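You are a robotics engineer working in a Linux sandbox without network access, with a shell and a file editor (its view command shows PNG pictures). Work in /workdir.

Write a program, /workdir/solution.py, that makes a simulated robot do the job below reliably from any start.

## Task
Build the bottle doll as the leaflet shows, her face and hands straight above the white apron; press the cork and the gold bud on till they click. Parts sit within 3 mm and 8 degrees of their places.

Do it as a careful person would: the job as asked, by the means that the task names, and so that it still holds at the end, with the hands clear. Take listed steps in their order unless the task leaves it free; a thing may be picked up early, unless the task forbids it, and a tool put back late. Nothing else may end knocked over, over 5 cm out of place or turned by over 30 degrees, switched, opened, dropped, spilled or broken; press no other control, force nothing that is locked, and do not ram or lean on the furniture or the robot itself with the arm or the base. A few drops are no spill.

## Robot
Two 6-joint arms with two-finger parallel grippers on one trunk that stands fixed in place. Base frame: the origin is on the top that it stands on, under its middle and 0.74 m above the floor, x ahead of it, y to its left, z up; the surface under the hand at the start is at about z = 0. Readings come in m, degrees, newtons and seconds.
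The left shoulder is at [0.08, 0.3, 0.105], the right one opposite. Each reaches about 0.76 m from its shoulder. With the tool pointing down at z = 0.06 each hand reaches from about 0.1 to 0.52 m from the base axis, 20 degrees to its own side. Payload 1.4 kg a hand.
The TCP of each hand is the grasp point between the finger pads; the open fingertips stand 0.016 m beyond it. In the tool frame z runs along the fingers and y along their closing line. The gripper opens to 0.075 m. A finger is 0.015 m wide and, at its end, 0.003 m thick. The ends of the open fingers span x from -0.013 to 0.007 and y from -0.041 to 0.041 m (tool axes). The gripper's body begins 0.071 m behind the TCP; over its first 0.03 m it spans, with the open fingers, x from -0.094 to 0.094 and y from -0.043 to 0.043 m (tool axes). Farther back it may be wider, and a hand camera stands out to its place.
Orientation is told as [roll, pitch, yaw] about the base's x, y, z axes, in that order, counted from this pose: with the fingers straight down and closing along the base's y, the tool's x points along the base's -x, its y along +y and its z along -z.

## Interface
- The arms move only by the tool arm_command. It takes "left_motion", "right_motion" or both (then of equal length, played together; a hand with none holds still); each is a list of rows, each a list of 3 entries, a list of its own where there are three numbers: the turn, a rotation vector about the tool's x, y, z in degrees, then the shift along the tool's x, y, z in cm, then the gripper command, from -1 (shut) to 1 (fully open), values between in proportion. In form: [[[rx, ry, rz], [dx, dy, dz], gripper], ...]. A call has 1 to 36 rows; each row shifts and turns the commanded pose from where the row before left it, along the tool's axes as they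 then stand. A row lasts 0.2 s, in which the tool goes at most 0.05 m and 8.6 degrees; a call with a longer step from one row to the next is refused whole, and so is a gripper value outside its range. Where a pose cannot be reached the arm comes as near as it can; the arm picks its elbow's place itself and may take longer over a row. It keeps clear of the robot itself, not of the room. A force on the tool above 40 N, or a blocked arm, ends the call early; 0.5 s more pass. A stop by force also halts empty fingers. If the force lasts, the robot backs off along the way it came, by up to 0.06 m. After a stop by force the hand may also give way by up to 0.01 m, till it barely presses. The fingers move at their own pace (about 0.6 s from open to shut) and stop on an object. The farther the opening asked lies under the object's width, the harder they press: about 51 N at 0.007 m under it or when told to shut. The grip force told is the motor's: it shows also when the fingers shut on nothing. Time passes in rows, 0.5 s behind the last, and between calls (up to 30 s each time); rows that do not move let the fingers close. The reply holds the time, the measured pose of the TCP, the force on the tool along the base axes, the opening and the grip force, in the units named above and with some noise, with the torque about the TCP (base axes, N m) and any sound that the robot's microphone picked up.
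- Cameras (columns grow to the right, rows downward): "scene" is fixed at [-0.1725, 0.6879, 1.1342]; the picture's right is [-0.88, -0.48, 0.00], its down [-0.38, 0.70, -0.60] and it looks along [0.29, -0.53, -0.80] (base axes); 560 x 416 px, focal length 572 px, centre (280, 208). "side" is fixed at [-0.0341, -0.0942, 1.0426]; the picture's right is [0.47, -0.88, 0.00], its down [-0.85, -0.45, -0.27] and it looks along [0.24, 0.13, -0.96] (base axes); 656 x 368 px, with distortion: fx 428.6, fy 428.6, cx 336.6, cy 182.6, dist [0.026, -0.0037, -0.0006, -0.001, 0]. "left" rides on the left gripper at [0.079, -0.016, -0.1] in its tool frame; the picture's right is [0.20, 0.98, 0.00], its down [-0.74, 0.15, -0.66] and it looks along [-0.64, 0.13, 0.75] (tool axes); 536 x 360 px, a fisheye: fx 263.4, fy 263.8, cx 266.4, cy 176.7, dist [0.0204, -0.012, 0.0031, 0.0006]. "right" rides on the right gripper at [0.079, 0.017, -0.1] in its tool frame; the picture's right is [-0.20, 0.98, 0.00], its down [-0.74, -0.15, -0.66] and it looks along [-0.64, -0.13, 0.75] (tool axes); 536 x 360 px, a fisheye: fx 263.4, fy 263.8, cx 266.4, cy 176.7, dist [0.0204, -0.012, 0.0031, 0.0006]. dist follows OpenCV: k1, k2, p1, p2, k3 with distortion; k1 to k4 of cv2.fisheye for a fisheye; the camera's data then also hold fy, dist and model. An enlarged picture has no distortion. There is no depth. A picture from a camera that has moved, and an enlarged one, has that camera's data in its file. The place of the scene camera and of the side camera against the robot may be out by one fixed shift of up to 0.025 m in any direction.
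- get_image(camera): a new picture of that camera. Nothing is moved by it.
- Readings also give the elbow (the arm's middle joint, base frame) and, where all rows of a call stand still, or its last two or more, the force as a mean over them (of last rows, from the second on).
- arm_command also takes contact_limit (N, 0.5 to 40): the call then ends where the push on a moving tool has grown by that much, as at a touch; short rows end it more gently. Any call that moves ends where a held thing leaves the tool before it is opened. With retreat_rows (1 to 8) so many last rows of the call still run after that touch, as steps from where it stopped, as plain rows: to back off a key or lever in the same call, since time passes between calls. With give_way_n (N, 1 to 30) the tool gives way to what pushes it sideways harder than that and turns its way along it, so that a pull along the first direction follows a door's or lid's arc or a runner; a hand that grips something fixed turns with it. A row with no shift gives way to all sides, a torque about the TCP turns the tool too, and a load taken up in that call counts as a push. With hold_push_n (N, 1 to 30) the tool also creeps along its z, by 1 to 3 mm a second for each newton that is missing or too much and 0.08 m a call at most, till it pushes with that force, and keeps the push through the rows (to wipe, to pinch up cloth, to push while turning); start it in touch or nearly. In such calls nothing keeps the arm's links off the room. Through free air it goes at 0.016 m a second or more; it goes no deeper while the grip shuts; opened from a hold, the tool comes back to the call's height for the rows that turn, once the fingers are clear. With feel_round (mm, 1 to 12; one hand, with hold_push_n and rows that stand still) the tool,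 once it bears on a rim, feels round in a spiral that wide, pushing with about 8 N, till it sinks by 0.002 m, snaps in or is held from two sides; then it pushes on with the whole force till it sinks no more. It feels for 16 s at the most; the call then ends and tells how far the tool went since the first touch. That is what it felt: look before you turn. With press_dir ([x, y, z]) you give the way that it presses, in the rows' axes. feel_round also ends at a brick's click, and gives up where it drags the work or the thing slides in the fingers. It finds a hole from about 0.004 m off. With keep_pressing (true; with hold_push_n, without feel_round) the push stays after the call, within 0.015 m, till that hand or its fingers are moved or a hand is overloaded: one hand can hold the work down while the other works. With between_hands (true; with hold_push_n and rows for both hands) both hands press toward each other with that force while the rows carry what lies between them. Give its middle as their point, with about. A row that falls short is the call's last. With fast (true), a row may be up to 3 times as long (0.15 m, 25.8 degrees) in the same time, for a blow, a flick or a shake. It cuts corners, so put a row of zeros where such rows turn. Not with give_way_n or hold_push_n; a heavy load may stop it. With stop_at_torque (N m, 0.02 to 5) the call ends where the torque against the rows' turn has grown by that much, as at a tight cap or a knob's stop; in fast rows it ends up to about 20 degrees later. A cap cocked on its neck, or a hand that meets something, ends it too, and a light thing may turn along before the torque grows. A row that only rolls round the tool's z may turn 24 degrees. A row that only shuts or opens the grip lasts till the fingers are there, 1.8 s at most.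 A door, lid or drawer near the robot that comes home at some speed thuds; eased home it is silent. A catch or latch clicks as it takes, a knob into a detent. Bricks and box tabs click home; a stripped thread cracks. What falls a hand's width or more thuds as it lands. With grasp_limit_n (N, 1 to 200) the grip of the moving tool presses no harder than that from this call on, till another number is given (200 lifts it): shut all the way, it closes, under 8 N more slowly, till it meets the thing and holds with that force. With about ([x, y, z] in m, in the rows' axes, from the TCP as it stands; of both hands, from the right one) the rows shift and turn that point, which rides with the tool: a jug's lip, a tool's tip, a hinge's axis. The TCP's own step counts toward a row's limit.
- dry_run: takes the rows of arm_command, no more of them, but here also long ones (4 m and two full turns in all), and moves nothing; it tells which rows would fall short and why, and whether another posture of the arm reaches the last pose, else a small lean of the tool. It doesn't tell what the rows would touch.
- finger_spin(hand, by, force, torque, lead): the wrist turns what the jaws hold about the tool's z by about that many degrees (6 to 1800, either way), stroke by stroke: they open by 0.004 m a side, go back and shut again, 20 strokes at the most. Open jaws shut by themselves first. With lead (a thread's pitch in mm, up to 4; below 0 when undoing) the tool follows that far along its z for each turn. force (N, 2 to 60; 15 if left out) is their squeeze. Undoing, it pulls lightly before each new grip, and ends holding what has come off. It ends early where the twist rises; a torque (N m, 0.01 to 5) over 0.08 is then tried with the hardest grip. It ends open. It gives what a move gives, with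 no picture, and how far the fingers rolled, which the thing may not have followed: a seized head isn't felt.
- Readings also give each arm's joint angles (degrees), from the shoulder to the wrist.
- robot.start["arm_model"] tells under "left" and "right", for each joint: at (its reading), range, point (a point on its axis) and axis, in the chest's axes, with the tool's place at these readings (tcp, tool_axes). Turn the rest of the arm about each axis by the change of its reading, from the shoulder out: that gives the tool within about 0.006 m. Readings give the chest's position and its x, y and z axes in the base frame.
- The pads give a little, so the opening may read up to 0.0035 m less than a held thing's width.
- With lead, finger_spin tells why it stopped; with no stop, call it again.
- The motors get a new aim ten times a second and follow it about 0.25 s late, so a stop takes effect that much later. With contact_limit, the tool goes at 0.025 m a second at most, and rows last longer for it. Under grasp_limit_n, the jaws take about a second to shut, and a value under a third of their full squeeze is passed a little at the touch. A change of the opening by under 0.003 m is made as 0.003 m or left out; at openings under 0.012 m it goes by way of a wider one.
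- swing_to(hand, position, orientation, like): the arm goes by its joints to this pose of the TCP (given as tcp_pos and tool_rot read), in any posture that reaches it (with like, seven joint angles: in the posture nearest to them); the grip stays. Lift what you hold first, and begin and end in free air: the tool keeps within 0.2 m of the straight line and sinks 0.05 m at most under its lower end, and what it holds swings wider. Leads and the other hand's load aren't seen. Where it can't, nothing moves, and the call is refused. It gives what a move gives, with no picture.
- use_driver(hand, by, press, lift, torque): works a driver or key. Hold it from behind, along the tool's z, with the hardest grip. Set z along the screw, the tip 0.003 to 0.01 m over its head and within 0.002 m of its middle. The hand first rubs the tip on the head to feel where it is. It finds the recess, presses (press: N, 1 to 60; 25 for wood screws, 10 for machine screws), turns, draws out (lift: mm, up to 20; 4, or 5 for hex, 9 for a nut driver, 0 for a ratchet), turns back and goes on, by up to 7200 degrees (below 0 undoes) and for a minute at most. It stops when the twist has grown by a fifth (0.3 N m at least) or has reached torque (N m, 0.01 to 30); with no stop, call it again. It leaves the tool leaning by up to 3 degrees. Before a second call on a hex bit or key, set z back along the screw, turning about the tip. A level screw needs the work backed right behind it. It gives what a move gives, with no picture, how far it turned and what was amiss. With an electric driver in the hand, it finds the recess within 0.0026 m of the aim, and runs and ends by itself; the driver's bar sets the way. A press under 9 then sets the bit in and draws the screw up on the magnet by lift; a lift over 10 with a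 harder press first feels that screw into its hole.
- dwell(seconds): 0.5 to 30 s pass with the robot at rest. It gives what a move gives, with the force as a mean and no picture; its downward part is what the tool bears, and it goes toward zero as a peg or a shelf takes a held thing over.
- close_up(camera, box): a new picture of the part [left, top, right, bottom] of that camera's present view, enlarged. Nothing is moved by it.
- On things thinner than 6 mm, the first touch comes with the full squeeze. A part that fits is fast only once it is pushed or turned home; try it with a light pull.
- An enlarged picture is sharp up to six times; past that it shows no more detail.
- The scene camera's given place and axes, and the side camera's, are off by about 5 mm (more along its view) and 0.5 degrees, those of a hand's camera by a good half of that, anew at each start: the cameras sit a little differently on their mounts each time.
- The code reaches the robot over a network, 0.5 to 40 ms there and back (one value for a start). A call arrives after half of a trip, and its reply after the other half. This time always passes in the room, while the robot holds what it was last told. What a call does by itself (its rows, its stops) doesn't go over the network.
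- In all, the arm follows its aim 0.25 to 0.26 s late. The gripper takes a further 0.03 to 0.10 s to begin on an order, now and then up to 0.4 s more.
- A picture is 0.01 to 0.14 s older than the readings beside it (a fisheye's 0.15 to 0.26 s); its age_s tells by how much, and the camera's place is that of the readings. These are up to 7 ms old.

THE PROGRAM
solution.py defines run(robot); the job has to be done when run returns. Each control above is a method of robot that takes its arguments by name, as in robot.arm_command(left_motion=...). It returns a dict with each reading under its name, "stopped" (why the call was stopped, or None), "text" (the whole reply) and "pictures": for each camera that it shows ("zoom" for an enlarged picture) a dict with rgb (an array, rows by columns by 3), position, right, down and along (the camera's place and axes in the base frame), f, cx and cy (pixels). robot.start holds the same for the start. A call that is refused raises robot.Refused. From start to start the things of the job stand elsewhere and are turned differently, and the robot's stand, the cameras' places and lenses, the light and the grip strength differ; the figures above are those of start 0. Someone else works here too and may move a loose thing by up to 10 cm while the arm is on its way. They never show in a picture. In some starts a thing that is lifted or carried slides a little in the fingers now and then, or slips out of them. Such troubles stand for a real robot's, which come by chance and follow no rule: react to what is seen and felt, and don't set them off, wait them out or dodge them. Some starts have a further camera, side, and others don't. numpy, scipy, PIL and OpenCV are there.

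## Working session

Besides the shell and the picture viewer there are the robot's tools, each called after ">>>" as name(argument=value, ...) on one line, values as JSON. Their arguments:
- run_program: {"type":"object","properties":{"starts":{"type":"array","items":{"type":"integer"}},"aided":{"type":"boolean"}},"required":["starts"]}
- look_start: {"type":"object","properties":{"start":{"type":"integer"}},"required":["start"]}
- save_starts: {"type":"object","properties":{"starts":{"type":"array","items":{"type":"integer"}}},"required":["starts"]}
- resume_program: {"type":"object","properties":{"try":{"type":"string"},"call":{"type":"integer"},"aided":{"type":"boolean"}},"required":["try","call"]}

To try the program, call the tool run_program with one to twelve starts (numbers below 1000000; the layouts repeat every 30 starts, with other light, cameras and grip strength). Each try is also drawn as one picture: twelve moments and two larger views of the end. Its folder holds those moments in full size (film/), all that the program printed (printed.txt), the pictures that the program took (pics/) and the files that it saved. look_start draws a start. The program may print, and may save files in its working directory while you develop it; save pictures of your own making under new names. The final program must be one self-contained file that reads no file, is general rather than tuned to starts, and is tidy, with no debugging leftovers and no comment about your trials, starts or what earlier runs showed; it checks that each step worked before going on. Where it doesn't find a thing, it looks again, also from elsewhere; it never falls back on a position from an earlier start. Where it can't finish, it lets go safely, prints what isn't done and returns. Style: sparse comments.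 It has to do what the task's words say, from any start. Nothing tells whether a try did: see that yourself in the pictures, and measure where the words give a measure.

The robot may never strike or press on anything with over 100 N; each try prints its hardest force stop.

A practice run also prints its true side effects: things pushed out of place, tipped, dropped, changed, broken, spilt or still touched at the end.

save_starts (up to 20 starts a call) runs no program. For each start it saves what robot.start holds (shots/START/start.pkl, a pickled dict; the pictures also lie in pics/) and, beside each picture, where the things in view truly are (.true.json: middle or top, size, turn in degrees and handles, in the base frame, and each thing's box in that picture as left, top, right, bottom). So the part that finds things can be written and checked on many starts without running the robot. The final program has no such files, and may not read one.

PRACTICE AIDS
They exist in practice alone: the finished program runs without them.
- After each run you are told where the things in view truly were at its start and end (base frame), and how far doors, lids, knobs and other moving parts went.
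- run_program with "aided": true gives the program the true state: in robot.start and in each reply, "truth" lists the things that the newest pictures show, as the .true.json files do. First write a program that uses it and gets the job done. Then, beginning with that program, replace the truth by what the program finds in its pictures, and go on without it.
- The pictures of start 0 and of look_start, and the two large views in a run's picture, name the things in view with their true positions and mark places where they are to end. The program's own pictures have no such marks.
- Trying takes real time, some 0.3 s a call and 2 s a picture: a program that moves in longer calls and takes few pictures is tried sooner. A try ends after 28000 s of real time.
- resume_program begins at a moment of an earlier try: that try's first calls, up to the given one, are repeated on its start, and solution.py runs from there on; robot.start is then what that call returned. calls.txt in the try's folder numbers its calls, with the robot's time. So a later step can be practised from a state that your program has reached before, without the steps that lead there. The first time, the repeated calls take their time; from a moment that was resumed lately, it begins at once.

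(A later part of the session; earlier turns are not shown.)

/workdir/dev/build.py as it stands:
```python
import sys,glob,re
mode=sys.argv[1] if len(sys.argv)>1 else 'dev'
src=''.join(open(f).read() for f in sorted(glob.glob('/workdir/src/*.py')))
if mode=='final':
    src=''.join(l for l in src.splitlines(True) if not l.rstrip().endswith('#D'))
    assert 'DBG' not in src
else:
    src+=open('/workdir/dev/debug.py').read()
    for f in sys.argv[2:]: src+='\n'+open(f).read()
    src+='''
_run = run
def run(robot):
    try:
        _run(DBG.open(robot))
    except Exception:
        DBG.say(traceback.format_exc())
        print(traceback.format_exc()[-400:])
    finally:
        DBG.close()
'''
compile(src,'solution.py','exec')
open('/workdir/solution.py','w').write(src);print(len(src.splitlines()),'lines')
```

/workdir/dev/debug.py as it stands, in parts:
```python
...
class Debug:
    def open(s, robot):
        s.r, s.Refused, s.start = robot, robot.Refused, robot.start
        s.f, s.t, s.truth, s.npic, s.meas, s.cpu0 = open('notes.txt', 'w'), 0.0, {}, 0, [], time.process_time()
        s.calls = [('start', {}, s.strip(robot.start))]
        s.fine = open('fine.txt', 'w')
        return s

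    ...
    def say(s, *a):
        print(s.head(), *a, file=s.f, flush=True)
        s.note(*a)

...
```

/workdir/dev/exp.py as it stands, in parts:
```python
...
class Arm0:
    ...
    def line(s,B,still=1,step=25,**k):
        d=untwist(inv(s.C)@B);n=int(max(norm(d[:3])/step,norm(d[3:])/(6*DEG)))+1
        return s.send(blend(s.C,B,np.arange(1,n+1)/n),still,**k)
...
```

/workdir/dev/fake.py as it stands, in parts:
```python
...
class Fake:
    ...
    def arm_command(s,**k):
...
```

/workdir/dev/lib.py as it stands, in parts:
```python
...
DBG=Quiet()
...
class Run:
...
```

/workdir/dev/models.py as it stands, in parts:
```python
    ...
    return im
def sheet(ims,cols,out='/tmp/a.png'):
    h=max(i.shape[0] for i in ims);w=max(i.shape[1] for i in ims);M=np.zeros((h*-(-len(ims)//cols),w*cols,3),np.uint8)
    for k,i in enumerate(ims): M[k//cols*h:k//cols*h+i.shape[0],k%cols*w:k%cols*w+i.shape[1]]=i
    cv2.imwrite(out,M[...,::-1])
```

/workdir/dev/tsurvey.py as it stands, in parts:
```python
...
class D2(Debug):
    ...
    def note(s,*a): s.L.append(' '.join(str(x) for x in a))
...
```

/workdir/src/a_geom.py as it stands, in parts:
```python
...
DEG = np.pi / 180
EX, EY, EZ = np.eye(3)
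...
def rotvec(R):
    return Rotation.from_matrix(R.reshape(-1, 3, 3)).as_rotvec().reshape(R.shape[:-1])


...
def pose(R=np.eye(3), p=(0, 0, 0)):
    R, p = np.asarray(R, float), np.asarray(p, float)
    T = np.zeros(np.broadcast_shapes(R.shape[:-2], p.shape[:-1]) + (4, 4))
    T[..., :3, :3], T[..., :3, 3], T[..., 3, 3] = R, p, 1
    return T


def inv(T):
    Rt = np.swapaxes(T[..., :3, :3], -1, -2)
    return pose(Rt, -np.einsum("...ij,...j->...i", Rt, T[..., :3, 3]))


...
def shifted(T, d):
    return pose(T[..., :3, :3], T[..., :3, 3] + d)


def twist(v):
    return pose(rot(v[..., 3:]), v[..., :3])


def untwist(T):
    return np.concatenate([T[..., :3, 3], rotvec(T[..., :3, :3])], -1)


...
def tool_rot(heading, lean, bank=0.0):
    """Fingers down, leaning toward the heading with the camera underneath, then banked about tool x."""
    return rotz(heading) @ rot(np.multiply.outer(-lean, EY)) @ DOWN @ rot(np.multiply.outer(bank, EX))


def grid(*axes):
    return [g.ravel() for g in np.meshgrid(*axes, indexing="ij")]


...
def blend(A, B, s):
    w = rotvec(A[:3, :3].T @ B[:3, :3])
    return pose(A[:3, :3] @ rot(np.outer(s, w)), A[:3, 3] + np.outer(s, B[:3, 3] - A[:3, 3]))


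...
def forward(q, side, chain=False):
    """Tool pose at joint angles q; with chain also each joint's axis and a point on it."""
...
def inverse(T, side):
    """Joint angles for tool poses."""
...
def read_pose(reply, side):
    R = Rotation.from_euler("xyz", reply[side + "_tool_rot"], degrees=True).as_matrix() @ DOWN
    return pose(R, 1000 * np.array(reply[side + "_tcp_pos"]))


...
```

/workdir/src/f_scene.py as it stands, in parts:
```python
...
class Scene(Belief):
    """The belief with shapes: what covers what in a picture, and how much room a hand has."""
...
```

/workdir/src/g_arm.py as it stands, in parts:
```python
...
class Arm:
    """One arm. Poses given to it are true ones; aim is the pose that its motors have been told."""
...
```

```bash
cd /workdir && grep -v candidate runs/010_start29/fine.txt | sed -n '20,200p' | grep -v "no free way" | cut -c1-200 | grep -E "identify (head|neck|bud)|^\[(8|9|1[0-9])[0-9] " ; cat > /tmp/t.py <<'E'
exec(open('/workdir/dev/lib.py').read())
def trace(d,side,a,b):
    r=Run(d);aim=read_pose(r.start,side)
    for i,c in enumerate(r.calls):
        rows=c[1].get(side+'_motion')
        if rows:
            for w,dd,g in rows: aim=aim@twist(np.r_[np.array(dd)*10,np.array(w)*DEG])
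            T=read_pose(c[2],side)
            if a<=i<=b: print(i,len(rows),'aim',aim[:3,3],'lag',(aim-T)[:3,3],rotvec(aim[:3,:3]@T[:3,:3].T)/DEG,'q',inverse(aim,side)/DEG,'dq',(inverse(aim,side)-inverse(T,side))/DEG,c[2][side+'_contact_force'],[k for k in c[2] if 'reach' in k])
np.set_printoptions(precision=1,linewidth=250)
if __name__=='__main__' and len(sys.argv)>1: trace(sys.argv[1],sys.argv[2],int(sys.argv[3]),int(sys.argv[4]))
E
cp /tmp/t.py dev/trace.py; python3 dev/trace.py runs/010_start12 left 66 91
```

```text
[42 79s c21] identify necklace [(0.74, 0.23, 4), (0.34, 0.3, 73), (0.73, 0.29, 180), (0.38, 0.16, 129), (0.27, 0.31, 108), (0.58, 0.19, 8), (0.65, 0.2, 168), (0.19, 0.18, 126), (0.53, 0.25, 9), (-0.12
[45 86s c23] identify necklace [(-8.49, 0.03, 18), (-2.31, 0.05, 35), (-4.8, 0.07, 163), (-3.03, 0.05, 49), (-2.73, 0.08, 74), (-4.31, 0.05, 136), (-4.71, 0.06, 94), (-3.54, 0.05, 116), (0.27, 0.11, 5
[47 90s c25] identify head [(0.68, 0.33, 1), (0.41, 0.14, 100), (0.53, 0.17, 139), (0.6, 0.19, 164), (0.22, 0.15, 80), (0.18, 0.19, 62), (0.35, 0.22, 83), (0.54, 0.2, 77), (0.52, 0.17, 55), (0.41, 0.1
[50 98s c27] identify head [(-1683769.46, 0.07, 7), (-1542762.76, 0.06, 146), (-772610.26, 0.08, 73), (-387095.7, 0.14, 112), (-1172108.15, 0.14, 51), (-843618.01, 0.11, 90), (-2555044.06, 0.06, 70), 
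[58 115s c34] identify bud [(0.86, 0.51, 3), (0.94, 0.49, 67), (0.47, 0.19, 99), (0.99, 0.51, 66), (0.93, 0.5, 67), (0.45, 0.25, 65), (0.93, 0.49, 66), (0.58, 0.18, 60), (0.67, 0.21, 126), (0.93, 0.49
[83 155s c40]    see p30 l sash sc 0.50 n 292 pt 0.85 su 0.7 d 0.4 4.9 off[-1.3  0.2  0. ] tilt 0.2/0
[85 158s c40]    see p31 l sash sc 0.47 n 283 pt 0.82 su 1.0 d 0.6 2.2 off[-1.8 -0.1 -0. ] tilt 0.2/0
[90 163s c40] grasp sash left open 63 off[-1.8 -0.1 -0. ] tilt 0.2/0 miss [-0.6  0.3  0.1] lag [-3.8 -1.1 -0.7]
[91 165s c40] gap 40.7
[94 168s c40]    see p32 l sash sc 0.45 n 348 pt 0.77 su 0.9 d 1.6 0.9 off[-1.8  0.  -0.2] tilt 1.4/1
[94 168s c40] held sash [ 0.8  0.2 -0.9 -0.2  0.9 -0.4] off[-1.8  0.  -0.2] tilt 1.4/1
[97 173s c41]    see p33 r bottle sc 0.42 n 280 pt 0.80 su 1.5 d 2.6 0.7 off[ 2.1 -0.4 -0. ] tilt 0.1/0 dyaw 0.7
[100 182s c42]    see p34 l sash sc 0.47 n 348 pt 0.79 su 0.4 d 0.3 0.3 off[ 1.5 -0.2  0.6] tilt 0.5/1
[100 182s c42]    see p34 l bottle sc 0.58 n 184 pt 0.85 su 1.5 d 0.4 0.9 off[ 2.1  0.1 -0. ] tilt 0.1/0 dyaw 0.5
[101 182s c42]    see p35 r sash sc 0.51 n 87 pt 0.74 su 3.1 d 3.5 1.3 off[ 4.  -1.6 -0.8] tilt 0.3/1
[101 182s c42]    see p35 r bottle sc 0.51 n 161 pt 0.83 su 2.6 d 1.4 0.3 off[ 2.8  0.4 -0. ] tilt 0.1/0 dyaw 0.5
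[107 188s c43]    see p36 l sash sc 0.46 n 348 pt 0.78 su 0.8 d 1.0 0.2 off[ 3.8 -0.9 -0.2] tilt 0.2/1
[107 188s c43]    see p36 l bottle sc 0.61 n 127 pt 0.86 su 1.1 d 0.4 0.4 off[ 3.   0.3 -0. ] tilt 0.1/0 dyaw 0.4
[108 188s c43]    see p37 r sash sc 0.58 n 89 pt 0.69 su 2.9 d 1.7 1.3 off[ 4.1 -1.3 -0.4] tilt 0.3/1
[108 188s c43]    see p37 r bottle sc 0.49 n 161 pt 0.83 su 1.3 d 0.7 0.4 off[ 3.1  0.2 -0. ] tilt 0.1/0 dyaw 0.4
[113 194s c43] aligned sash watched True [ -0.1  -0.1 132.8] lag [ 1.  -0.7  0. ] off[ 4.1 -0.8 -1.2] tilt 0.2/1 | off[ 3.1  0.2 -0. ] tilt 0.1/0 dyaw 0.4
[114 195s c43] lower 129.3 0.7 [-2.1  0.5] lag [ 0.5 -0.4 -0.7] [1.0, 0.0, 1.0]
[115 196s c43] lower 125.8 0.8 [-0.6  0.4] lag [-0.3 -0.4 -1.4] [0.8, 0.2, 1.1]
[116 197s c43] lower 122.3 1.2 [0.3 0.3] lag [-1.  -0.5 -2.6] [0.4, 0.3, 1.2]
[117 199s c43] lower 108.3 -3.4 [-0.2 -0. ] lag [-0.7 -0.   0.7] [1.4, -1.5, 0.5]
[118 200s c43] lower 94.3 -0.1 [0.2 0. ] lag [-0.6  0.2  0.8] [2.0, -2.1, 2.3]
[119 202s c43] lower 89.3 -1.4 [0.1 0.1] lag [-1.  -0.1  2.2] [1.9, -1.7, 0.5]
[120 203s c43] lower 84.3 0.8 [-0.3 -0.1] lag [-0.7 -0.   1.5] [0.8, -1.8, 0.4]
[121 204s c44] lower 80.2 2.2 [ 0.3 -0. ] lag [-1.2 -0.4 -0.8] [-0.6, 1.2, -0.1]
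[122 205s c44] seated sash [0.2 2.5 0.2 0. ] False | off[ 3.1  0.2 -0. ] tilt 0.1/0 dyaw 0.4
[126 210s c44]    see p38 r bottle sc 0.44 n 224 pt 0.77 su 3.2 d 2.0 0.9 off[ 4.6  1.9 -0. ] tilt 0.1/0 dyaw 0.0
[127 210s c45]    see p39 r sash sc 0.50 n 99 pt 0.72 su 1.3 d 2.7 0.4 off[ 4.6  2.3 -0.3] tilt 0.1/0
[130 218s c406] GIVE UP the sash won't go on
[130 218s c406] end; pictures 39
66 2 aim [383.7   6.  109.1] lag [0.3 0.6 0.8] [-0.2 -0.1  0.3] q [-48.1  28.8  72.8  64.7  28.2 -60.9] dq [ 0.1 -0.2  0.1 -0.1 -0.  -0.2] [-0.2, 1.5, 0.2] []
67 2 aim [383.2   5.3 110.3] lag [-0.6  0.5  2.3] [-0.4  0.1  0.3] q [-48.1  28.5  72.9  64.5  27.9 -60.8] dq [ 0.1 -0.3 -0.1  0.3 -0.3 -0.3] [-0.4, 0.3, -0.8] []
68 2 aim [382.4   5.2 111.7] lag [-0.7  0.3  1.8] [-0.4  0.   0.3] q [-48.1  28.4  72.7  64.8  27.7 -60.9] dq [ 0.  -0.3  0.   0.2 -0.2 -0.4] [-1.1, 0.8, -0.5] []
69 3 aim [382.4   5.2 111.7] lag [-1.   1.2  2. ] [-0.3  0.  -0.1] q [-48.1  28.4  72.7  64.8  27.7 -60.9] dq [ 0.1 -0.6  0.4 -0.1 -0.3  0.1] [-1.2, 1.4, 0.1] []
70 2 aim [383.4   4.  109.7] lag [0.  0.1 0.2] [-0. -0.  0.] q [-48.2  29.   72.3  64.9  27.9 -61. ] dq [ 0. -0. -0.  0. -0.  0.] [-2.8, 3.1, -0.6] []
71 9 aim [383.5   4.4 141.4] lag [ 3.  -2.  12.5] [-1.4 -1.7  0. ] q [-48.2  29.8  63.7  72.6  27.9 -60.9] dq [-0.  -1.1 -0.9 -0.2  0.4  0. ] [-0.4, 0.9, -4.0] []
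73 20 aim [303.3  15.3 139.8] lag [ 0.8 -4.2 13. ] [-2.4 -1.3 -0.3] q [-43.8  13.2  87.   63.9 -24.8  53.9] dq [-0.  -1.5 -0.6 -0.5 -0.9  0.1] [-0.2, -1.1, -3.2] []
75 8 aim [303.   14.8 113.1] lag [ 2.5 -4.9  3.2] [-1.9 -1.1 -0.3] q [-43.9  13.2  93.1  57.8 -24.7  53.8] dq [-0.  -0.7  0.6 -1.9 -0.6  0.2] [1.4, -0.2, 1.5] []
76 3 aim [304.8   9.2 113.5] lag [ 4.9 -9.2  4.2] [-2.7 -1.4 -0.8] q [-44.   12.5  94.3  55.3 -25.3  54. ] dq [-0.  -0.3 -0.  -2.4 -1.2  0.5] [1.3, 0.8, 1.1] []
77 3 aim [306.5   4.4 112.3] lag [ 4.4 -9.5  3.6] [-2.7 -1.  -1. ] q [-44.2  13.   94.2  54.3 -25.8  54.3] dq [ 0.   0.  -0.2 -2.1 -1.4  0.7] [-1.4, 2.5, -0.7] []
78 3 aim [306.5   4.4 112.3] lag [  4.5 -10.    3.7] [-2.8 -1.1 -1.2] q [-44.2  13.   94.2  54.3 -25.8  54.3] dq [ 0.   0.  -0.2 -2.2 -1.5  0.8] [-0.6, 0.6, -1.2] ['left hand out of reach, approached as far as the arm can']
79 3 aim [306.5   4.4 112.3] lag [  4.4 -10.2   3.6] [-2.8 -1.1 -1.2] q [-44.2  13.   94.2  54.3 -25.8  54.3] dq [-0.   0.  -0.2 -2.2 -1.5  0.8] [-0.4, -0.2, -0.3] []
80 9 aim [238.1  50.5 361.6] lag [-7.4 14.5  1.3] [-3.2 -1.5 -1.1] q [-41.  -24.7  91.9  49.5 -33.7  35. ] dq [ 3.2 -5.3  5.6 -3.1 -4.4  1. ] [-0.1, 1.3, -2.7] []
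81 15 aim [269.6 320.9  66.2] lag [  4.    2.1 -14.9] [-2.5 -1.  -0.7] q [  9.8 -22.5 136.   46.9 -11.1  22.9] dq [ 2.9  1.1  2.9 -4.2 -3.7  2.5] [0.9, 0.3, 0.3] []
83 7 aim [280.4 318.2  41.2] lag [  6.3  -1.9 -15.6] [-2.7 -0.9 -1.2] q [  8.8 -17.8 138.8  40.1 -12.1  26. ] dq [ 1.7  2.3  2.4 -4.8 -3.6  1.9] [0.4, 1.8, -0.6] []
85 6 aim [288.2 314.2  22.9] lag [  5.9  -2.2 -15. ] [-2.3 -0.8 -0.8] q [  7.4 -14.5 141.   34.3 -11.5  24.5] dq [ 1.3  2.4  2.1 -4.9 -3.   1.2] [-0.4, 0.8, 1.1] []
86 3 aim [288.2 314.2  22.9] lag [  6.   -2.1 -14.5] [-2.7 -0.9 -0.8] q [  7.4 -14.5 141.   34.3 -11.5  24.5] dq [ 1.6  2.4  2.1 -4.8 -3.4  1.4] [0.1, -0.1, 0.8] []
87 6 aim [294.4 302.8  26.2] lag [  8.2  -3.8 -11.2] [-3.1 -1.5 -1.2] q [  4.3 -13.9 139.8  34.1 -10.7  21.8] dq [ 1.5  1.9  1.7 -4.7 -3.9  1.5] [-1.6, 0.5, 0.0] []
88 9 aim [297.7 294.7  58.9] lag [  4.9  -0.7 -10.2] [-2.3 -1.2 -0.9] q [  1.8 -15.5 133.2  42.4  -9.5  19.5] dq [ 1.7  0.7  2.1 -3.7 -3.1  1.7] [-0.3, 1.2, -0.6] []
```

```bash
cd /workdir && cat > /tmp/t2.py <<'E'
exec(open('/workdir/dev/lib.py').read())
from scipy.optimize import least_squares
r=Run('runs/010_start12');side='left';aim=read_pose(r.start,side);post=[];D=None
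for i,c in enumerate(r.calls):
    rows=c[1].get(side+'_motion')
    if not rows: continue
    for w,dd,g in rows:
        X=twist(np.r_[np.array(dd)*10,np.array(w)*DEG])
        if i<=78: aim=aim@X
        else: D=X if D is None else D@X
    if i==78: a78=aim;r78=read_pose(c[2],side)
    if i in(77,78,79): print(c[2]['text'][:1400] if i==78 else '',c[2]['left_finger_gap'],c[2]['t'])
    if i>79 and i<130: post.append((D,read_pose(c[2],side)))
f=lambda v:np.concatenate([untwist(inv(a78@twist(v)@D)@T)*[1,1,1,200,200,200] for D,T in post])
v=least_squares(f,np.zeros(6)).x;C=a78@twist(v)
print('cmd-aim',(C-a78)[:3,3],rotvec(C[:3,:3]@a78[:3,:3].T)/DEG,'cmd-read',(C-r78)[:3,3],rotvec(C[:3,:3]@r78[:3,:3].T)/DEG)
E
python3 /tmp/t2.py
cat > dev/x2.py <<'E'
KP=np.array([80,80,80,10,10,10.])
def run(robot):
    sc=Scene(robot.start);side='right';arm=Arm(robot,sc,side);sc.floor=-50
    def rep(tag,r,ref):
        T=read_pose(r,side)
        DBG.say(tag,'moved',(T-ref)[:3,3],rotvec(T[:3,:3]@ref[:3,:3].T)/DEG,'F',r[side+'_contact_force'],r[side+'_ft_torque'],r['stopped'],[(k,r[k]) for k in r if 'reach' in k])
    def to(A,n=4,**k):
        aims=np.array([arm.aim,*blend(arm.aim,A,np.arange(1,n+1)/n),A,A]);st=untwist(inv(aims[:-1])@aims[1:])
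        r=robot.arm_command(right_motion=[[(d[3:]/DEG).tolist(),(d[:3]/10).tolist(),-1] for d in st],**k);arm.aim=A;sc.note(r);return r
    to(pose(tool_rot(0,10*DEG),[370,-300,170]),6);arm.opening=0
    for lean in (35,10):
        P=pose(tool_rot(50*DEG,lean*DEG),[260,-30,0])
        to(shifted(P,120*EZ),16);to(shifted(P,30*EZ),6)
        for z in (22,18,14,10): r=to(shifted(P,z*EZ),2);rep(f'z{z}',r,shifted(P,z*EZ))
        ref=sc.read[side];q=inverse(ref,side);T,axes,pts=forward(q,side,True)
        Jv=np.cross(axes,T[:3,3]-pts)/1000
        for F in (3,6,10,15,20,25,10,0):
            A=forward(q+Jv@(-F*EZ)/KP,side);r=to(A,3)
            DBG.say('  offset',(A-ref)[:3,3],rotvec(A[:3,:3]@ref[:3,:3].T)/DEG);rep(f'lean{lean} F{F}',r,ref)
        to(shifted(P,30*EZ),4);rep('free',sc.reply,shifted(P,30*EZ));arm.aim=sc.read[side]
        to(shifted(P,14*EZ),4);ref=sc.read[side]
        for F in (8,20):
            try:
                r=robot.arm_command(right_motion=[[[0,0,0],[0,0,0],-1]]*15,hold_push_n=F,press_dir=(ref[:3,:3].T@-EZ).tolist());sc.note(r);rep(f'hold {F}',r,ref)
                DBG.say([l for l in r['text'].splitlines() if not l.startswith(('left_','right_','chest','truth'))])
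            except robot.Refused as e: DBG.say('refused',e)
        r=to(arm.aim,1);rep('after',r,ref);arm.aim=sc.read[side]
        to(shifted(P,60*EZ),4);rep('free',sc.reply,shifted(P,60*EZ));arm.aim=sc.read[side]
E
python3 dev/build.py dev dev/x2.py
```

```text
 0.0246 147.2
t: 148.6
left_tcp_pos: [0.302, 0.0144, 0.1086]
left_tool_rot: [-0.8, -28.9, -100.9]
left_contact_force: [-0.6, 0.6, -1.2]
left_mean force: [-0.6, 1.02, -0.66]
left_ft_torque: [-0.03, -0.01, -0.03]
left_finger_gap: 0.0387
left_gripper_force: 0.1
left_joint angles: [44.1, 12.9, 0.0, 94.4, 56.5, 65.6, -53.5]
left_elbow: [0.1171, 0.2451, 0.3622]
left hand out of reach, approached as far as the arm can: row 1 (row 1: the arm can't take that pose from this posture; short by 0.0 m and 3.0 degrees)
right_tcp_pos: [0.3087, -0.2277, 0.1153]
right_tool_rot: [24.9, -14.8, -8.0]
right_contact_force: [1.8, -0.1, 0.4]
right_mean force: [0.65, -0.36, 0.42]
right_ft_torque: [-0.04, 0.04, 0.0]
right_finger_gap: 0.0
right_gripper_force: 42.1
right_joint angles: [0.6, -11.3, 0.0, 119.9, 53.0, 67.6, 9.0]
right_elbow: [0.0278, -0.2999, 0.364]
left joints allow a turn about the tool's z of: [60.0, -180.0]
chest position: [0.0, -0.0, 0.1049]
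chest axes: [[1.0, 0.0, 0.0], [0.0, 1.0, 0.0], [0.0, 0.0, 1.0]] 0.0387 148.6
 0.0627 150.4
cmd-aim [ 0.35 -0.85 -1.22] [2.67 1.25 0.91] cmd-read [  4.88 -10.88   2.46] [-0.12  0.14 -0.26]
2275 lines
```

>>> run_program(starts=[14], aided=true)

```text
start 14: the program ran to its end; ended at 83 s after 41 calls; force stops 0; side effects: none; picture: runs/011_start14/film.png
truly, at the start (base frame, m): dress bottle middle [0.311, 0.071, 0.065], turned 132.0 degrees; yarn sash middle [0.305, 0.387, 0.023], turned 101.0 degrees; bodice middle [0.337, 0.304, 0.032], turned -54.0 degrees; pearl necklace middle [0.398, 0.405, 0.023], turned 101.0 degrees; doll head middle [0.5, -0.095, 0.036], turned -4.0 degrees; yarn pad middle [0.472, -0.2, 0.022], turned 58.0 degrees; large water pot middle [0.478, -0.267, 0.032], turned 125.0 degrees; small water pot middle [0.373, -0.144, 0.029], turned -6.0 degrees; long-stemmed cork middle [0.45, 0.323, 0.066], turned 101.0 degrees; gold bud middle [0.39, -0.182, 0.029], turned 84.0 degrees; bodice board middle [0.377, 0.355, 0.009], turned -79.0 degrees; bead board middle [0.395, -0.182, 0.014], turned -96.0 degrees; doll leaflet middle [0.654, 0.069, 0.133], turned -94.0 degrees; yellow t-shirt middle [0.583, 0.669, 0.032], its own corners (two of the hem, then the upper outer ends) [[0.504, 0.665, 0.001], [0.576, 0.673, 0.001], [0.632, 0.571, 0.001], [0.528, 0.746, 0.001]], the middle of its top edge [0.667, 0.646, 0.005], 21% lying open
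truly, at the end (base frame, m): dress bottle middle [0.311, 0.071, 0.065], turned 132.0 degrees; yarn sash middle [0.305, 0.387, 0.023], turned 101.0 degrees; bodice middle [0.337, 0.304, 0.032], turned -54.0 degrees; pearl necklace middle [0.398, 0.405, 0.023], turned 101.0 degrees; doll head middle [0.5, -0.095, 0.036], turned -4.0 degrees; yarn pad middle [0.472, -0.2, 0.022], turned 58.0 degrees; large water pot middle [0.478, -0.267, 0.032], turned 125.0 degrees; small water pot middle [0.373, -0.144, 0.029], turned -6.0 degrees; long-stemmed cork middle [0.45, 0.323, 0.066], turned 101.0 degrees; gold bud middle [0.39, -0.182, 0.029], turned 84.0 degrees; bodice board middle [0.377, 0.355, 0.009], turned -79.0 degrees; bead board middle [0.395, -0.182, 0.014], turned -96.0 degrees; doll leaflet middle [0.654, 0.069, 0.133], turned -94.0 degrees; yellow t-shirt middle [0.583, 0.669, 0.032], its own corners (two of the hem, then the upper outer ends) [[0.504, 0.665, 0.001], [0.576, 0.673, 0.001], [0.632, 0.571, 0.001], [0.528, 0.746, 0.001]], the middle of its top edge [0.667, 0.646, 0.005], 21% lying open
```

```bash
cd /workdir && grep -v "reply:" runs/011_start14/notes.txt | cut -c1-330
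```

```text
[4 16s c6] z22 moved [0.1 0.2 1.6] [-0.2  0.1 -0.2] F [-0.1, -0.3, 1.2] [0.0, 0.08, 0.0] None []
[5 17s c6] z18 moved [0.2 0.5 2.7] [-0.2  0.1 -0.2] F [-0.6, -1.3, 3.7] [0.02, 0.03, 0.04] None []
[6 18s c6] z14 moved [0.3 0.4 6.6] [-0.2  0.1 -0.2] F [-0.5, -1.1, 6.4] [-0.09, 0.06, -0.02] None []
[7 20s c6] z10 moved [ 0.5  0.2 10.4] [-0.2  0.1 -0.3] F [-1.3, -2.6, 10.8] [-0.11, 0.1, -0.03] None []
[8 21s c6]   offset [ -7.2  -9.7 -10.3] [-2.5  1.9  0. ]
[8 21s c6] lean35 F3 moved [-0.5 -0.2  0. ] [-0.1  0.1  0.1] F [-0.4, -0.9, 3.1] [0.04, -0.03, 0.04] None []
[9 23s c6]   offset [-14.7 -19.7 -19.9] [-5.   3.7  0.1]
[9 23s c6] lean35 F6 moved [-0.9 -0.6 -0.3] [-0.1  0.2 -0. ] F [0.4, -0.7, 5.1] [0.02, -0.03, 0.03] None []
[10 24s c6]   offset [-24.9 -33.5 -31.5] [-8.3  6.2  0.1]
[10 24s c6] lean35 F10 moved [-1.7 -1.  -1.1] [-0.2  0.4  0. ] F [-0.5, -0.4, 9.4] [0.02, 0.01, 0.07] None []
[11 26s c6]   offset [-38.2 -51.3 -44.2] [-12.4   9.3   0.2]
[11 26s c6] lean35 F15 moved [-3.1 -1.9 -2.1] [-0.6  0.7  0.1] F [0.6, 1.0, 14.8] [0.03, 0.02, 0.06] None []
[12 28s c6]   offset [-51.8 -69.6 -54.8] [-16.5  12.4   0.2]
[12 28s c6] lean35 F20 moved [-4.3 -3.  -3.7] [-0.8  1.   0.2] F [1.1, 0.9, 18.1] [0.03, -0.04, 0.01] None []
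[13 29s c6]   offset [-65.6 -88.3 -63.3] [-20.6  15.5   0.2]
[13 29s c6] lean35 F25 moved [-5.7 -5.7 -8.2] [-1.5  1.5  0.2] F [0.2, 0.8, 20.2] [0.12, -0.07, 0.0] None []
[14 31s c6]   offset [-24.9 -33.5 -31.5] [-8.3  6.2  0.1]
[14 31s c6] lean35 F10 moved [-1.4 -1.  -1. ] [-0.1  0.4 -0. ] F [0.0, 0.4, 10.8] [-0.02, 0.01, 0.0] None []
[15 32s c6]   offset [ 0.  0. -0.] [-0.  0. -0.]
[15 32s c6] lean35 F0 moved [-0.2  0.7  0.7] [ 0.1 -0.   0.1] F [2.2, 2.6, 0.0] [-0.07, 0.06, 0.02] None []
[16 34s c6] free moved [ 0.  -0.4 -3.1] [-0.4  0.3 -0.3] F [-0.2, -0.6, -1.3] [0.03, 0.01, 0.03] None []
[18 39s c6] hold 8 moved [ 0.  -0.2 -0.5] [ 0.2 -0.2 -0.1] F [-3.1, -4.5, 11.6] [-0.05, 0.07, -0.04] None []
[18 39s c6] ['t: 39.2', "right joints allow a turn about the tool's z of: [120.0, -120.0]"]
[19 43s c6] hold 20 moved [-0.3 -0.5 -0.8] [ 0.5 -0.4 -0.1] F [-6.0, -8.5, 19.9] [-0.16, 0.18, -0.03] None []
[19 43s c6] ['t: 42.7', "right joints allow a turn about the tool's z of: [120.0, -120.0]"]
[20 44s c6] after moved [-0.3 -0.5 -0.8] [ 0.5 -0.4 -0.1] F [-6.5, -8.7, 19.3] [-0.22, 0.18, 0.0] None []
[21 46s c6] free moved [ -0.6   0.  -25.3] [-0.8  0.6  0.1] F [0.0, 0.3, -1.8] [0.03, -0.05, 0.06] None []
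[24 53s c6] z22 moved [0.6 1.1 5.4] [ 0.4 -0.5 -0. ] F [0.5, 0.2, 1.6] [-0.02, -0.01, -0.03] None []
[25 55s c6] z18 moved [0.8 0.9 5.1] [ 0.4 -0.5 -0. ] F [0.0, 0.0, 0.9] [-0.01, -0.01, -0.01] None []
[26 56s c6] z14 moved [1.2 1.5 5.3] [ 0.5 -0.5 -0. ] F [-0.1, -0.4, 1.2] [-0.03, -0.01, -0.01] None []
[27 57s c6] z10 moved [1.3 1.2 8.8] [ 0.5 -0.5 -0.1] F [0.4, 1.2, 5.2] [-0.06, 0.0, 0.02] None []
[28 59s c6]   offset [-2.5 -3.4 -5.8] [-1.   0.7 -0. ]
[28 59s c6] lean10 F3 moved [-0.2  0.   0.1] [0.  0.  0.1] F [-0.5, -0.1, 1.5] [0.02, -0.03, -0.03] None []
[29 60s c6]   offset [ -5.   -6.8 -11.5] [-2.   1.4 -0. ]
[29 60s c6] lean10 F6 moved [-0.1 -0.3 -0.1] [0.1 0.1 0. ] F [0.2, 1.2, 4.5] [-0.03, -0.01, -0.03] None []
[30 62s c6]   offset [ -8.5 -11.6 -18.9] [-3.3  2.4 -0. ]
[30 62s c6] lean10 F10 moved [-0.6  0.1 -0.6] [-0.1  0.1  0.1] F [-1.1, 0.0, 7.0] [0.0, 0.03, -0.05] None []
[31 63s c6]   offset [-13.  -17.7 -27.9] [-4.9  3.6 -0. ]
[31 63s c6] lean10 F15 moved [-1.3  0.  -1. ] [-0.2  0.1  0.1] F [-0.5, -0.6, 13.6] [-0.04, 0.01, 0.01] None []
[32 65s c6]   offset [-17.6 -24.  -36.5] [-6.5  4.8 -0. ]
[32 65s c6] lean10 F20 moved [-1.3 -0.3 -1.5] [-0.2  0.3  0.1] F [0.5, -1.1, 17.5] [-0.04, 0.01, 0.02] None []
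[33 66s c6]   offset [-22.4 -30.6 -44.8] [-8.2  6.  -0. ]
[33 66s c6] lean10 F25 moved [-1.4 -0.5 -1.8] [-0.2  0.3  0.1] F [0.2, 0.6, 22.4] [-0.06, 0.06, 0.03] None []
[34 68s c6]   offset [ -8.5 -11.6 -18.9] [-3.3  2.4 -0. ]
[34 68s c6] lean10 F10 moved [-0.4 -0.1 -0.6] [0.1 0.2 0. ] F [-0.7, 0.2, 8.4] [-0.03, -0.03, -0.01] None []
[35 70s c6]   offset [ 0. -0.  0.] [ 0. -0.  0.]
[35 70s c6] lean10 F0 moved [0.6 0.  1. ] [ 0.2 -0.2  0.1] F [2.5, 2.8, 0.5] [-0.02, 0.01, -0.04] None []
[36 71s c6] free moved [ 0.2  0.2 -0.9] [ 0.  -0.1  0.1] F [0.0, 0.4, -0.8] [0.0, 0.01, -0.01] None []
[38 77s c6] hold 8 moved [-0.2 -0.1 -0.3] [ 0.3 -0.3 -0. ] F [-1.1, -0.1, 10.5] [-0.1, 0.06, -0.02] None []
[38 77s c6] ['t: 76.6', "right joints allow a turn about the tool's z of: [120.0, -120.0]"]
[39 80s c6] hold 20 moved [-0.3  0.3 -1.4] [ 0.7 -0.4  0. ] F [0.2, -0.1, 20.7] [-0.2, 0.12, 0.02] None []
[39 80s c6] ['t: 80.2', "right joints allow a turn about the tool's z of: [120.0, -120.0]"]
[40 81s c6] after moved [-0.3  0.2 -1.4] [ 0.7 -0.4  0. ] F [-0.2, -0.7, 21.0] [-0.17, 0.13, 0.0] None []
[41 83s c6] free moved [  0.3  -0.4 -32.6] [-1.   0.7 -0. ] F [-0.8, -0.1, -0.8] [0.02, -0.02, 0.0] None []
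[41 83s c6] end; pictures 0
```

```bash
cd /workdir && ls runs; cat > /tmp/t3.py <<'E'
exec(open('/workdir/dev/lib.py').read())
import matplotlib;matplotlib.use('Agg');import matplotlib.pyplot as plt
fig,ax=plt.subplots(2,6,figsize=(18,6.5))
for d,stop in (('runs/010_start29',200),('runs/010_start12',69)):
  r=Run(d)
  for side,row in (('left',0),('right',1)):
    aim=read_pose(r.start,side);prev=inverse(aim,side);out=[]
    for i,c in enumerate(r.calls[:stop]):
        rows=c[1].get(side+'_motion')
        if not rows: continue
        qs=[]
        for w,dd,g in rows: aim=aim@twist(np.r_[np.array(dd)*10,np.array(w)*DEG]);qs.append(inverse(aim,side))
        q=inverse(read_pose(c[2],side),side)
        heavy=abs(c[2][side+'_finger_gap']-.0245)<.002
        if not heavy: out.append(np.r_[q-prev,qs[-1]-q]/DEG)
        prev=q
    out=np.array(out)
    for j in range(6): ax[row,j].plot(np.arcsinh(out[:,j]/.1),out[:,6+j],'.');ax[row,j].grid(True);ax[row,j].set_ylim(-.8,.8)
plt.tight_layout();plt.savefig('/tmp/a.png',dpi=75)
E
python3 /tmp/t3.py
```

```text
003_start0
004_start10
005_start10
005_start12
006_start10
006_start24
006_start8
007_start14
007_start2
007_start27
008_start1
008_start13
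008_start16
008_start19
008_start2
008_start20
008_start24
008_start27
008_start3
008_start6
008_start7
008_start8
010_start12
010_start29
011_start14Traceback (most recent call last):
  File "/tmp/t3.py", line 2, in <module>
    import matplotlib;matplotlib.use('Agg');import matplotlib.pyplot as plt
    ^^^^^^^^^^^^^^^^^
ModuleNotFoundError: No module named 'matplotlib'
```

View /tmp/a.png

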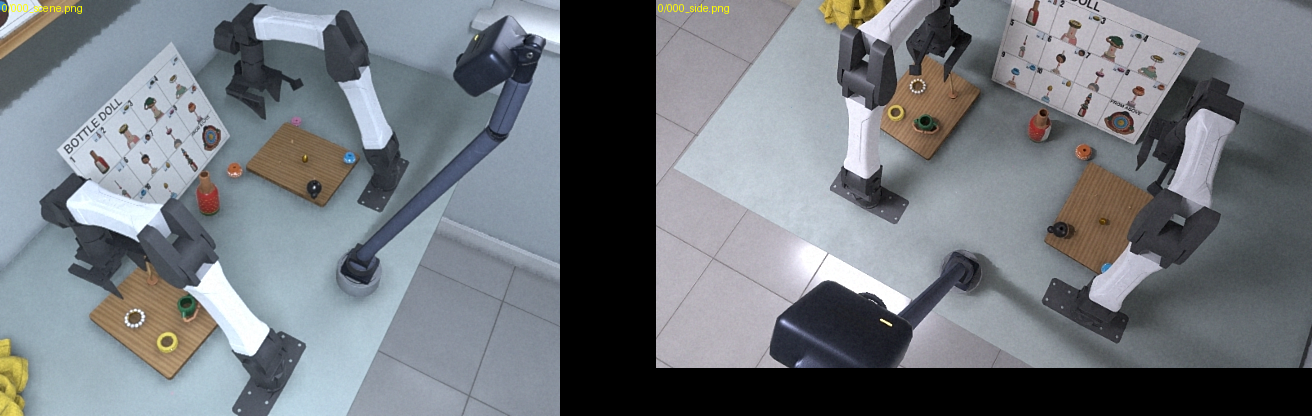

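```bash
cd /workdir && cat >> dev/lib.py <<'E'
def scatter(panels,cols,size=(260,200)):
    ims=[]
    for title,x,y,lim in panels:
        im=np.full((size[1],size[0],3),255,np.uint8);x0,x1,y0,y1=lim
        P=lambda a,b:(int((a-x0)/(x1-x0)*size[0]),int((y1-b)/(y1-y0)*size[1]))
        cv2.line(im,P(x0,0),P(x1,0),(190,)*3);cv2.line(im,P(0,y0),P(0,y1),(190,)*3);cv2.rectangle(im,(0,0),size,(0,0,0))
        for a,b in zip(x,y): cv2.circle(im,P(a,np.clip(b,y0,y1)),2,(200,0,0),-1)
        cv2.putText(im,title,(4,14),0,.45,(0,0,0));ims.append(im)
    cv2.imwrite('/tmp/a.png',np.vstack([np.hstack(ims[i:i+cols]) for i in range(0,len(ims),cols)]))
E
sed -i '/matplotlib/d; /plt\./d' /tmp/t3.py && python3 - <<'E'
s=open('/tmp/t3.py').read()
s=s.replace("for d,stop in","O={0:[],1:[]}\nfor d,stop in").replace("    for j in range(6): ax[row,j].plot(np.arcsinh(out[:,j]/.1),out[:,6+j],'.');ax[row,j].grid(True);ax[row,j].set_ylim(-.8,.8)\n","    O[row].append(out)\n")
s+="scatter([(f'arm{r} J{j+1} +-.8',np.arcsinh(np.vstack(O[r])[:,j]/.1),np.vstack(O[r])[:,6+j],(-8,8,-.8,.8)) for r in O for j in range(6)],6,(220,200))\n"
open('/tmp/t3.py','w').write(s)
E
python3 /tmp/t3.py
```

```text
(no output)
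```

View /tmp/a.png

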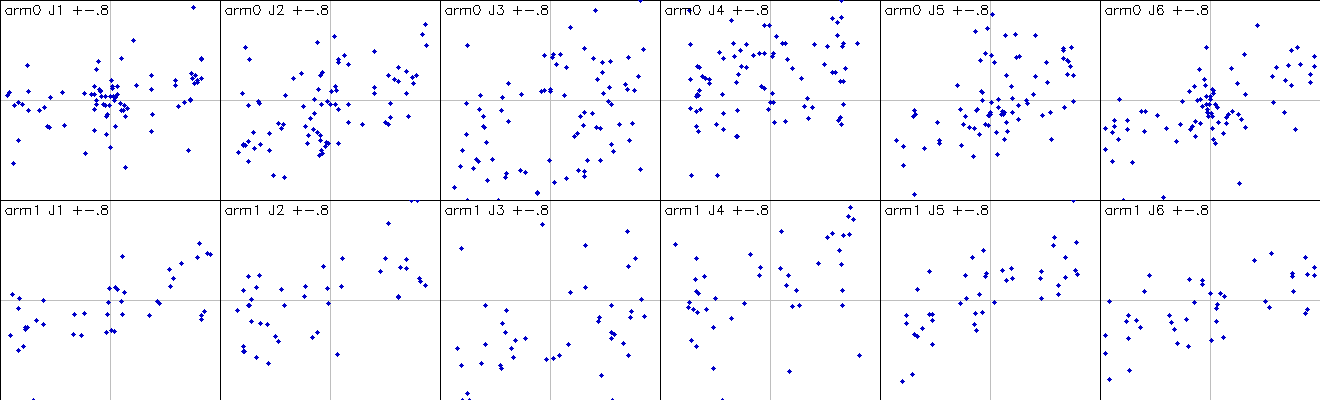

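```bash
cd /workdir && cat > /tmp/t3.py <<'E'
exec(open('/workdir/dev/lib.py').read())
from scipy.optimize import least_squares
O={0:[],1:[]}
for d,stop in (('runs/010_start29',200),('runs/010_start12',69)):
  r=Run(d)
  for side,row in (('left',0),('right',1)):
    aim=read_pose(r.start,side);prev=inverse(aim,side);A=[];Q=[];M=[]
    for i,c in enumerate(r.calls[:stop]):
        rows=c[1].get(side+'_motion')
        if not rows: continue
        for w,dd,g in rows: aim=aim@twist(np.r_[np.array(dd)*10,np.array(w)*DEG])
        q=inverse(read_pose(c[2],side),side)
        heavy=abs(c[2][side+'_finger_gap']-.0245)<.002
        if not heavy: A.append(aim);Q.append(q);M.append(q-prev)
        prev=q
    A,Q,M=map(np.array,(A,Q,M));T0=read_pose(r.start,side)
    def dq(v): return (inverse(T0@twist(v[:6]*[1,1,1,DEG,DEG,DEG])@inv(T0)@A,side)-Q)/DEG
    big=np.abs(M)>.4*DEG
    f=lambda v:np.r_[((dq(v)-np.sign(M)*v[6:12]-v[12:18])*big).ravel(),v[12:18]*1]
    s=least_squares(f,np.zeros(18),loss='soft_l1',f_scale=.1);v=s.x
    print(d,side,'X',v[:6],'band',v[6:12],'bias',v[12:],'rms',np.sqrt((s.fun[:-6].reshape(-1,6)**2).sum(0)/big.sum(0)))
    O[row].append(np.c_[M/DEG,dq(v)])
scatter([(f'arm{r} J{j+1} +-.8',np.arcsinh(np.vstack(O[r])[:,j]/.1),np.vstack(O[r])[:,6+j],(-8,8,-.8,.8)) for r in O for j in range(6)],6,(220,200))
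E
python3 /tmp/t3.py; python3 dev/trace.py runs/010_start29 left 84 125 | cut -d'q' -f1,3 | cut -c1-190
```

```text
runs/010_start29 left X [ 1.01  0.28  1.29 -0.09  0.07  0.15] band [0.12 0.25 0.14 0.09 0.22 0.25] bias [ 0.   -0.17  0.27 -0.01  0.02  0.07] rms [0.17 0.24 0.34 0.31 0.16 0.26]
runs/010_start29 right X [-0.23 -0.41  0.61  0.05 -0.07  0.08] band [0.23 0.24 0.18 0.27 0.23 0.22] bias [ 0.    0.02 -0.04 -0.09 -0.05  0.04] rms [0.24 0.3  0.39 0.37 0.27 0.19]
runs/010_start12 left X [ 0.12 -0.87  0.86  0.09  0.18 -0.01] band [0.1  0.16 0.11 0.09 0.17 0.2 ] bias [ 0.    0.02 -0.15  0.15 -0.14 -0.08] rms [0.16 0.18 0.27 0.23 0.2  0.13]
runs/010_start12 right X [0.03 0.28 0.91 0.02 0.01 0.13] band [0.09 0.17 0.07 0.2  0.17 0.15] bias [ 0.   -0.01  0.    0.02 -0.01  0.08] rms [0.14 0.12 0.16 0.18 0.16 0.15]
84 7 aim [245.8 372.4  54. ] lag [-0.4 -0.5 -0.6] [0.  0.2 0.6] q [-0.2  0.2 -0.   0.2  0.3 -0.8] [-0.3, -0.6, 0.3] []
86 6 aim [250.8 378.6  35.2] lag [-1.6 -0.1 -0.5] [0.2 0.2 0.3] q [-0.1 -0.2  0.2  0.2  0.4 -0.3] [1.0, 0.0, -0.3] []
87 2 aim [249.3 378.5  34.8] lag [-2.8  0.3 -0.3] [0.3 0.4 0.3] q [-0.1 -0.3  0.3  0.4  0.5 -0.2] [-0.9, 0.7, 2.9] []
88 2 aim [248.4 378.4  34.9] lag [-3.5  0.1 -0.5] [0.5 0.5 0.1] q [-0.2 -0.4  0.4  0.5  0.7 -0.1] [1.6, 0.1, 0.3] []
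89 2 aim [247.5 378.4  34.7] lag [-3.6 -0.5 -0.6] [ 0.4  0.6 -0.2] q [-0.3 -0.4  0.4  0.5  0.5  0.1] [1.6, -1.4, 4.6] []
90 2 aim [247.3 377.7  34.7] lag [-3.8 -1.1 -0.7] [ 0.3  0.7 -0.1] q [-0.4 -0.4  0.4  0.6  0.5 -0.1] [0.1, -0.8, 0.9] []
91 3 aim [247.3 377.7  34.7] lag [-3.9 -0.6 -0.7] [0.3 0.7 0.1] q [-0.2 -0.4  0.3  0.6  0.6 -0.2] [0.8, -0.5, 0.4] []
92 2 aim [251.2 378.3  35.4] lag [-1.  -0.7  0.1] [-0.   0.1 -0.1] q [-0.1 -0.2  0.1  0.3  0.1 -0.1] [-2.1, -0.5, 0.1] []
93 9 aim [252.3 378.9  67.5] lag [0.3 0.4 2.6] [ 0.2 -0.6 -0. ] q [ 0.1 -0.6 -0.1  0.1 -0.1  0.1] [-1.0, -0.1, -1.0] []
98 12 aim [300.7 489.  310.4] lag [0.  0.5 3.7] [ 0.6 -0.7  0.1] q [ 0.  -0.3 -0.  -0.6  0.1  0. ] [0.0, -0.7, -0.9] []
99 23 aim [312.   -1.4 162.8] lag [ 0.6 -0.3 -1.5] [ 0.4  0.3 -0.4] q [ 0.   0.6 -0.5  0.5 -0.1  0.4] [-1.2, 0.4, -0.5] []
102 6 aim [310.6   0.1 152.2] lag [ 0.6 -0.6 -0.6] [-0.1 -0.  -0.2] q [ 0.   0.1  0.1 -0.2 -0.2  0.3] [0.5, 0.1, 0.5] []
103 2 aim [310.6  -0.3 153. ] lag [ 0.9 -1.1  1.7] [-0.4 -0.3 -0.1] q [ 0.  -0.1 -0.1 -0.3 -0.1  0.1] [0.7, -0.9, 1.3] []
104 2 aim [311.   -0.7 155.1] lag [ 0.6 -1.3  3.2] [-0.4 -0.2 -0. ] q [-0.  -0.1 -0.6  0.1 -0.1  0. ] [1.1, -0.5, 0.7] []
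105 2 aim [311.   -0.8 156.7] lag [ 0.7 -0.6  3.3] [-0.4 -0.1  0.1] q [ 0.1 -0.1 -0.6  0.3 -0.1 -0.1] [0.2, -0.4, -0.6] []
106 2 aim [310.8  -0.4 157. ] lag [ 0.6 -0.5  3.4] [-0.4 -0.   0.3] q [ 0.1 -0.  -0.7  0.4 -0.1 -0.2] [1.7, -1.3, 0.0] []
109 2 aim [310.7  -0.2 153.2] lag [0.2 0.2 0.8] [-0.1  0.2  0.1] q [ 0.2  0.1 -0.3  0.3 -0.3 -0. ] [-0.2, -0.9, 0.0] []
110 2 aim [310.4   0.4 151.1] lag [1.1 0.2 1.4] [-0.2  0.3 -0.1] q [ 0.3  0.2 -0.6  0.4 -0.4  0.2] [3.1, -1.8, 0.7] []
111 2 aim [311.1   0.5 151.3] lag [ 1.5 -0.1  1.6] [-0.2  0.3  0. ] q [ 0.3  0.3 -0.7  0.5 -0.5  0.1] [0.1, 0.7, 0.2] []
112 2 aim [311.9   0.5 151.4] lag [ 1.2 -0.4  0.7] [0.  0.1 0. ] q [ 0.1  0.3 -0.6  0.3 -0.1  0. ] [-0.1, -0.1, -0.8] []
113 2 aim [312.5   0.9 150.7] lag [ 1.  -0.7  0. ] [ 0.3 -0.   0.2] q [-0.1  0.5 -0.6  0.4  0.3 -0.2] [-0.2, 0.5, -0.1] []
114 2 aim [312.4   0.7 147.2] lag [ 0.5 -0.4 -0.7] [0.2 0.3 0.3] q [ 0.1  0.5 -0.6  0.5 -0.  -0.2] [1.0, 0.0, 1.0] []
115 3 aim [310.5  -0.2 143.1] lag [-0.3 -0.4 -1.4] [0.1 0.4 0.1] q [ 0.   0.4 -0.2  0.2 -0.2 -0.2] [0.8, 0.2, 1.1] []
116 3 aim [309.7  -0.3 138.8] lag [-1.  -0.5 -2.6] [ 0.1  0.3 -0. ] q [-0.1  0.1  0.4 -0.3 -0.1 -0.1] [0.4, 0.3, 1.2] []
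117 7 aim [309.5   0.1 123.6] lag [-0.7 -0.   0.7] [-0.1  0.1 -0.1] q [-0.  -0.1 -0.   0.1 -0.2 -0. ] [1.4, -1.5, 0.5] []
118 6 aim [309.3  -0.1 113. ] lag [-0.6  0.2  0.8] [-0.3 -0.  -0.1] q [ 0.  -0.3  0.3 -0.2 -0.2  0.1] [2.0, -2.1, 2.3] []
119 3 aim [309.4   0.  108. ] lag [-1.  -0.1  2.2] [-0.2  0.1 -0. ] q [-0.  -0.2 -0.2  0.4 -0.2 -0.1] [1.9, -1.7, 0.5] []
120 2 aim [309.4   0.1 104.5] lag [-0.7 -0.   1.5] [-0.1  0.4  0.1] q [ 0.1  0.1 -0.5  0.6 -0.3 -0.2] [0.8, -1.8, 0.4] []
121 3 aim [309.2  -0.2  99.5] lag [-1.2 -0.4 -0.8] [0.1 0.5 0.2] q [-0.   0.3 -0.3  0.4 -0.2 -0.3] [-0.6, 1.2, -0.1] []
122 2 aim [310.4   0.2 100.3] lag [-0.2  0.1 -0.1] [-0.1  0.1 -0. ] q [ 0.  -0.   0.1 -0.  -0.1  0. ] [-1.1, -0.4, -0.1] []
123 3 aim [310.4   0.2 100.3] lag [-0.2  0.1 -0.1] [-0.1  0.1 -0. ] q [ 0.  -0.   0.1 -0.  -0.1  0. ] [0.0, -0.6, 0.7] []
124 7 aim [305.6   6.2 118.8] lag [ 0.8 -0.3  4.2] [-0.3 -0.2  0.1] q [ 0.1 -0.2 -0.6  0.4 -0.  -0. ] [-1.1, 1.6, -3.0] []
125 6 aim [297.9  15.  140.4] lag [ 0.1 -0.6  5.1] [-0.3 -0.3 -0.1] q [-0.1 -0.2 -0.8  0.7  0.1  0. ] [0.6, 0.2, -0.5] []
```

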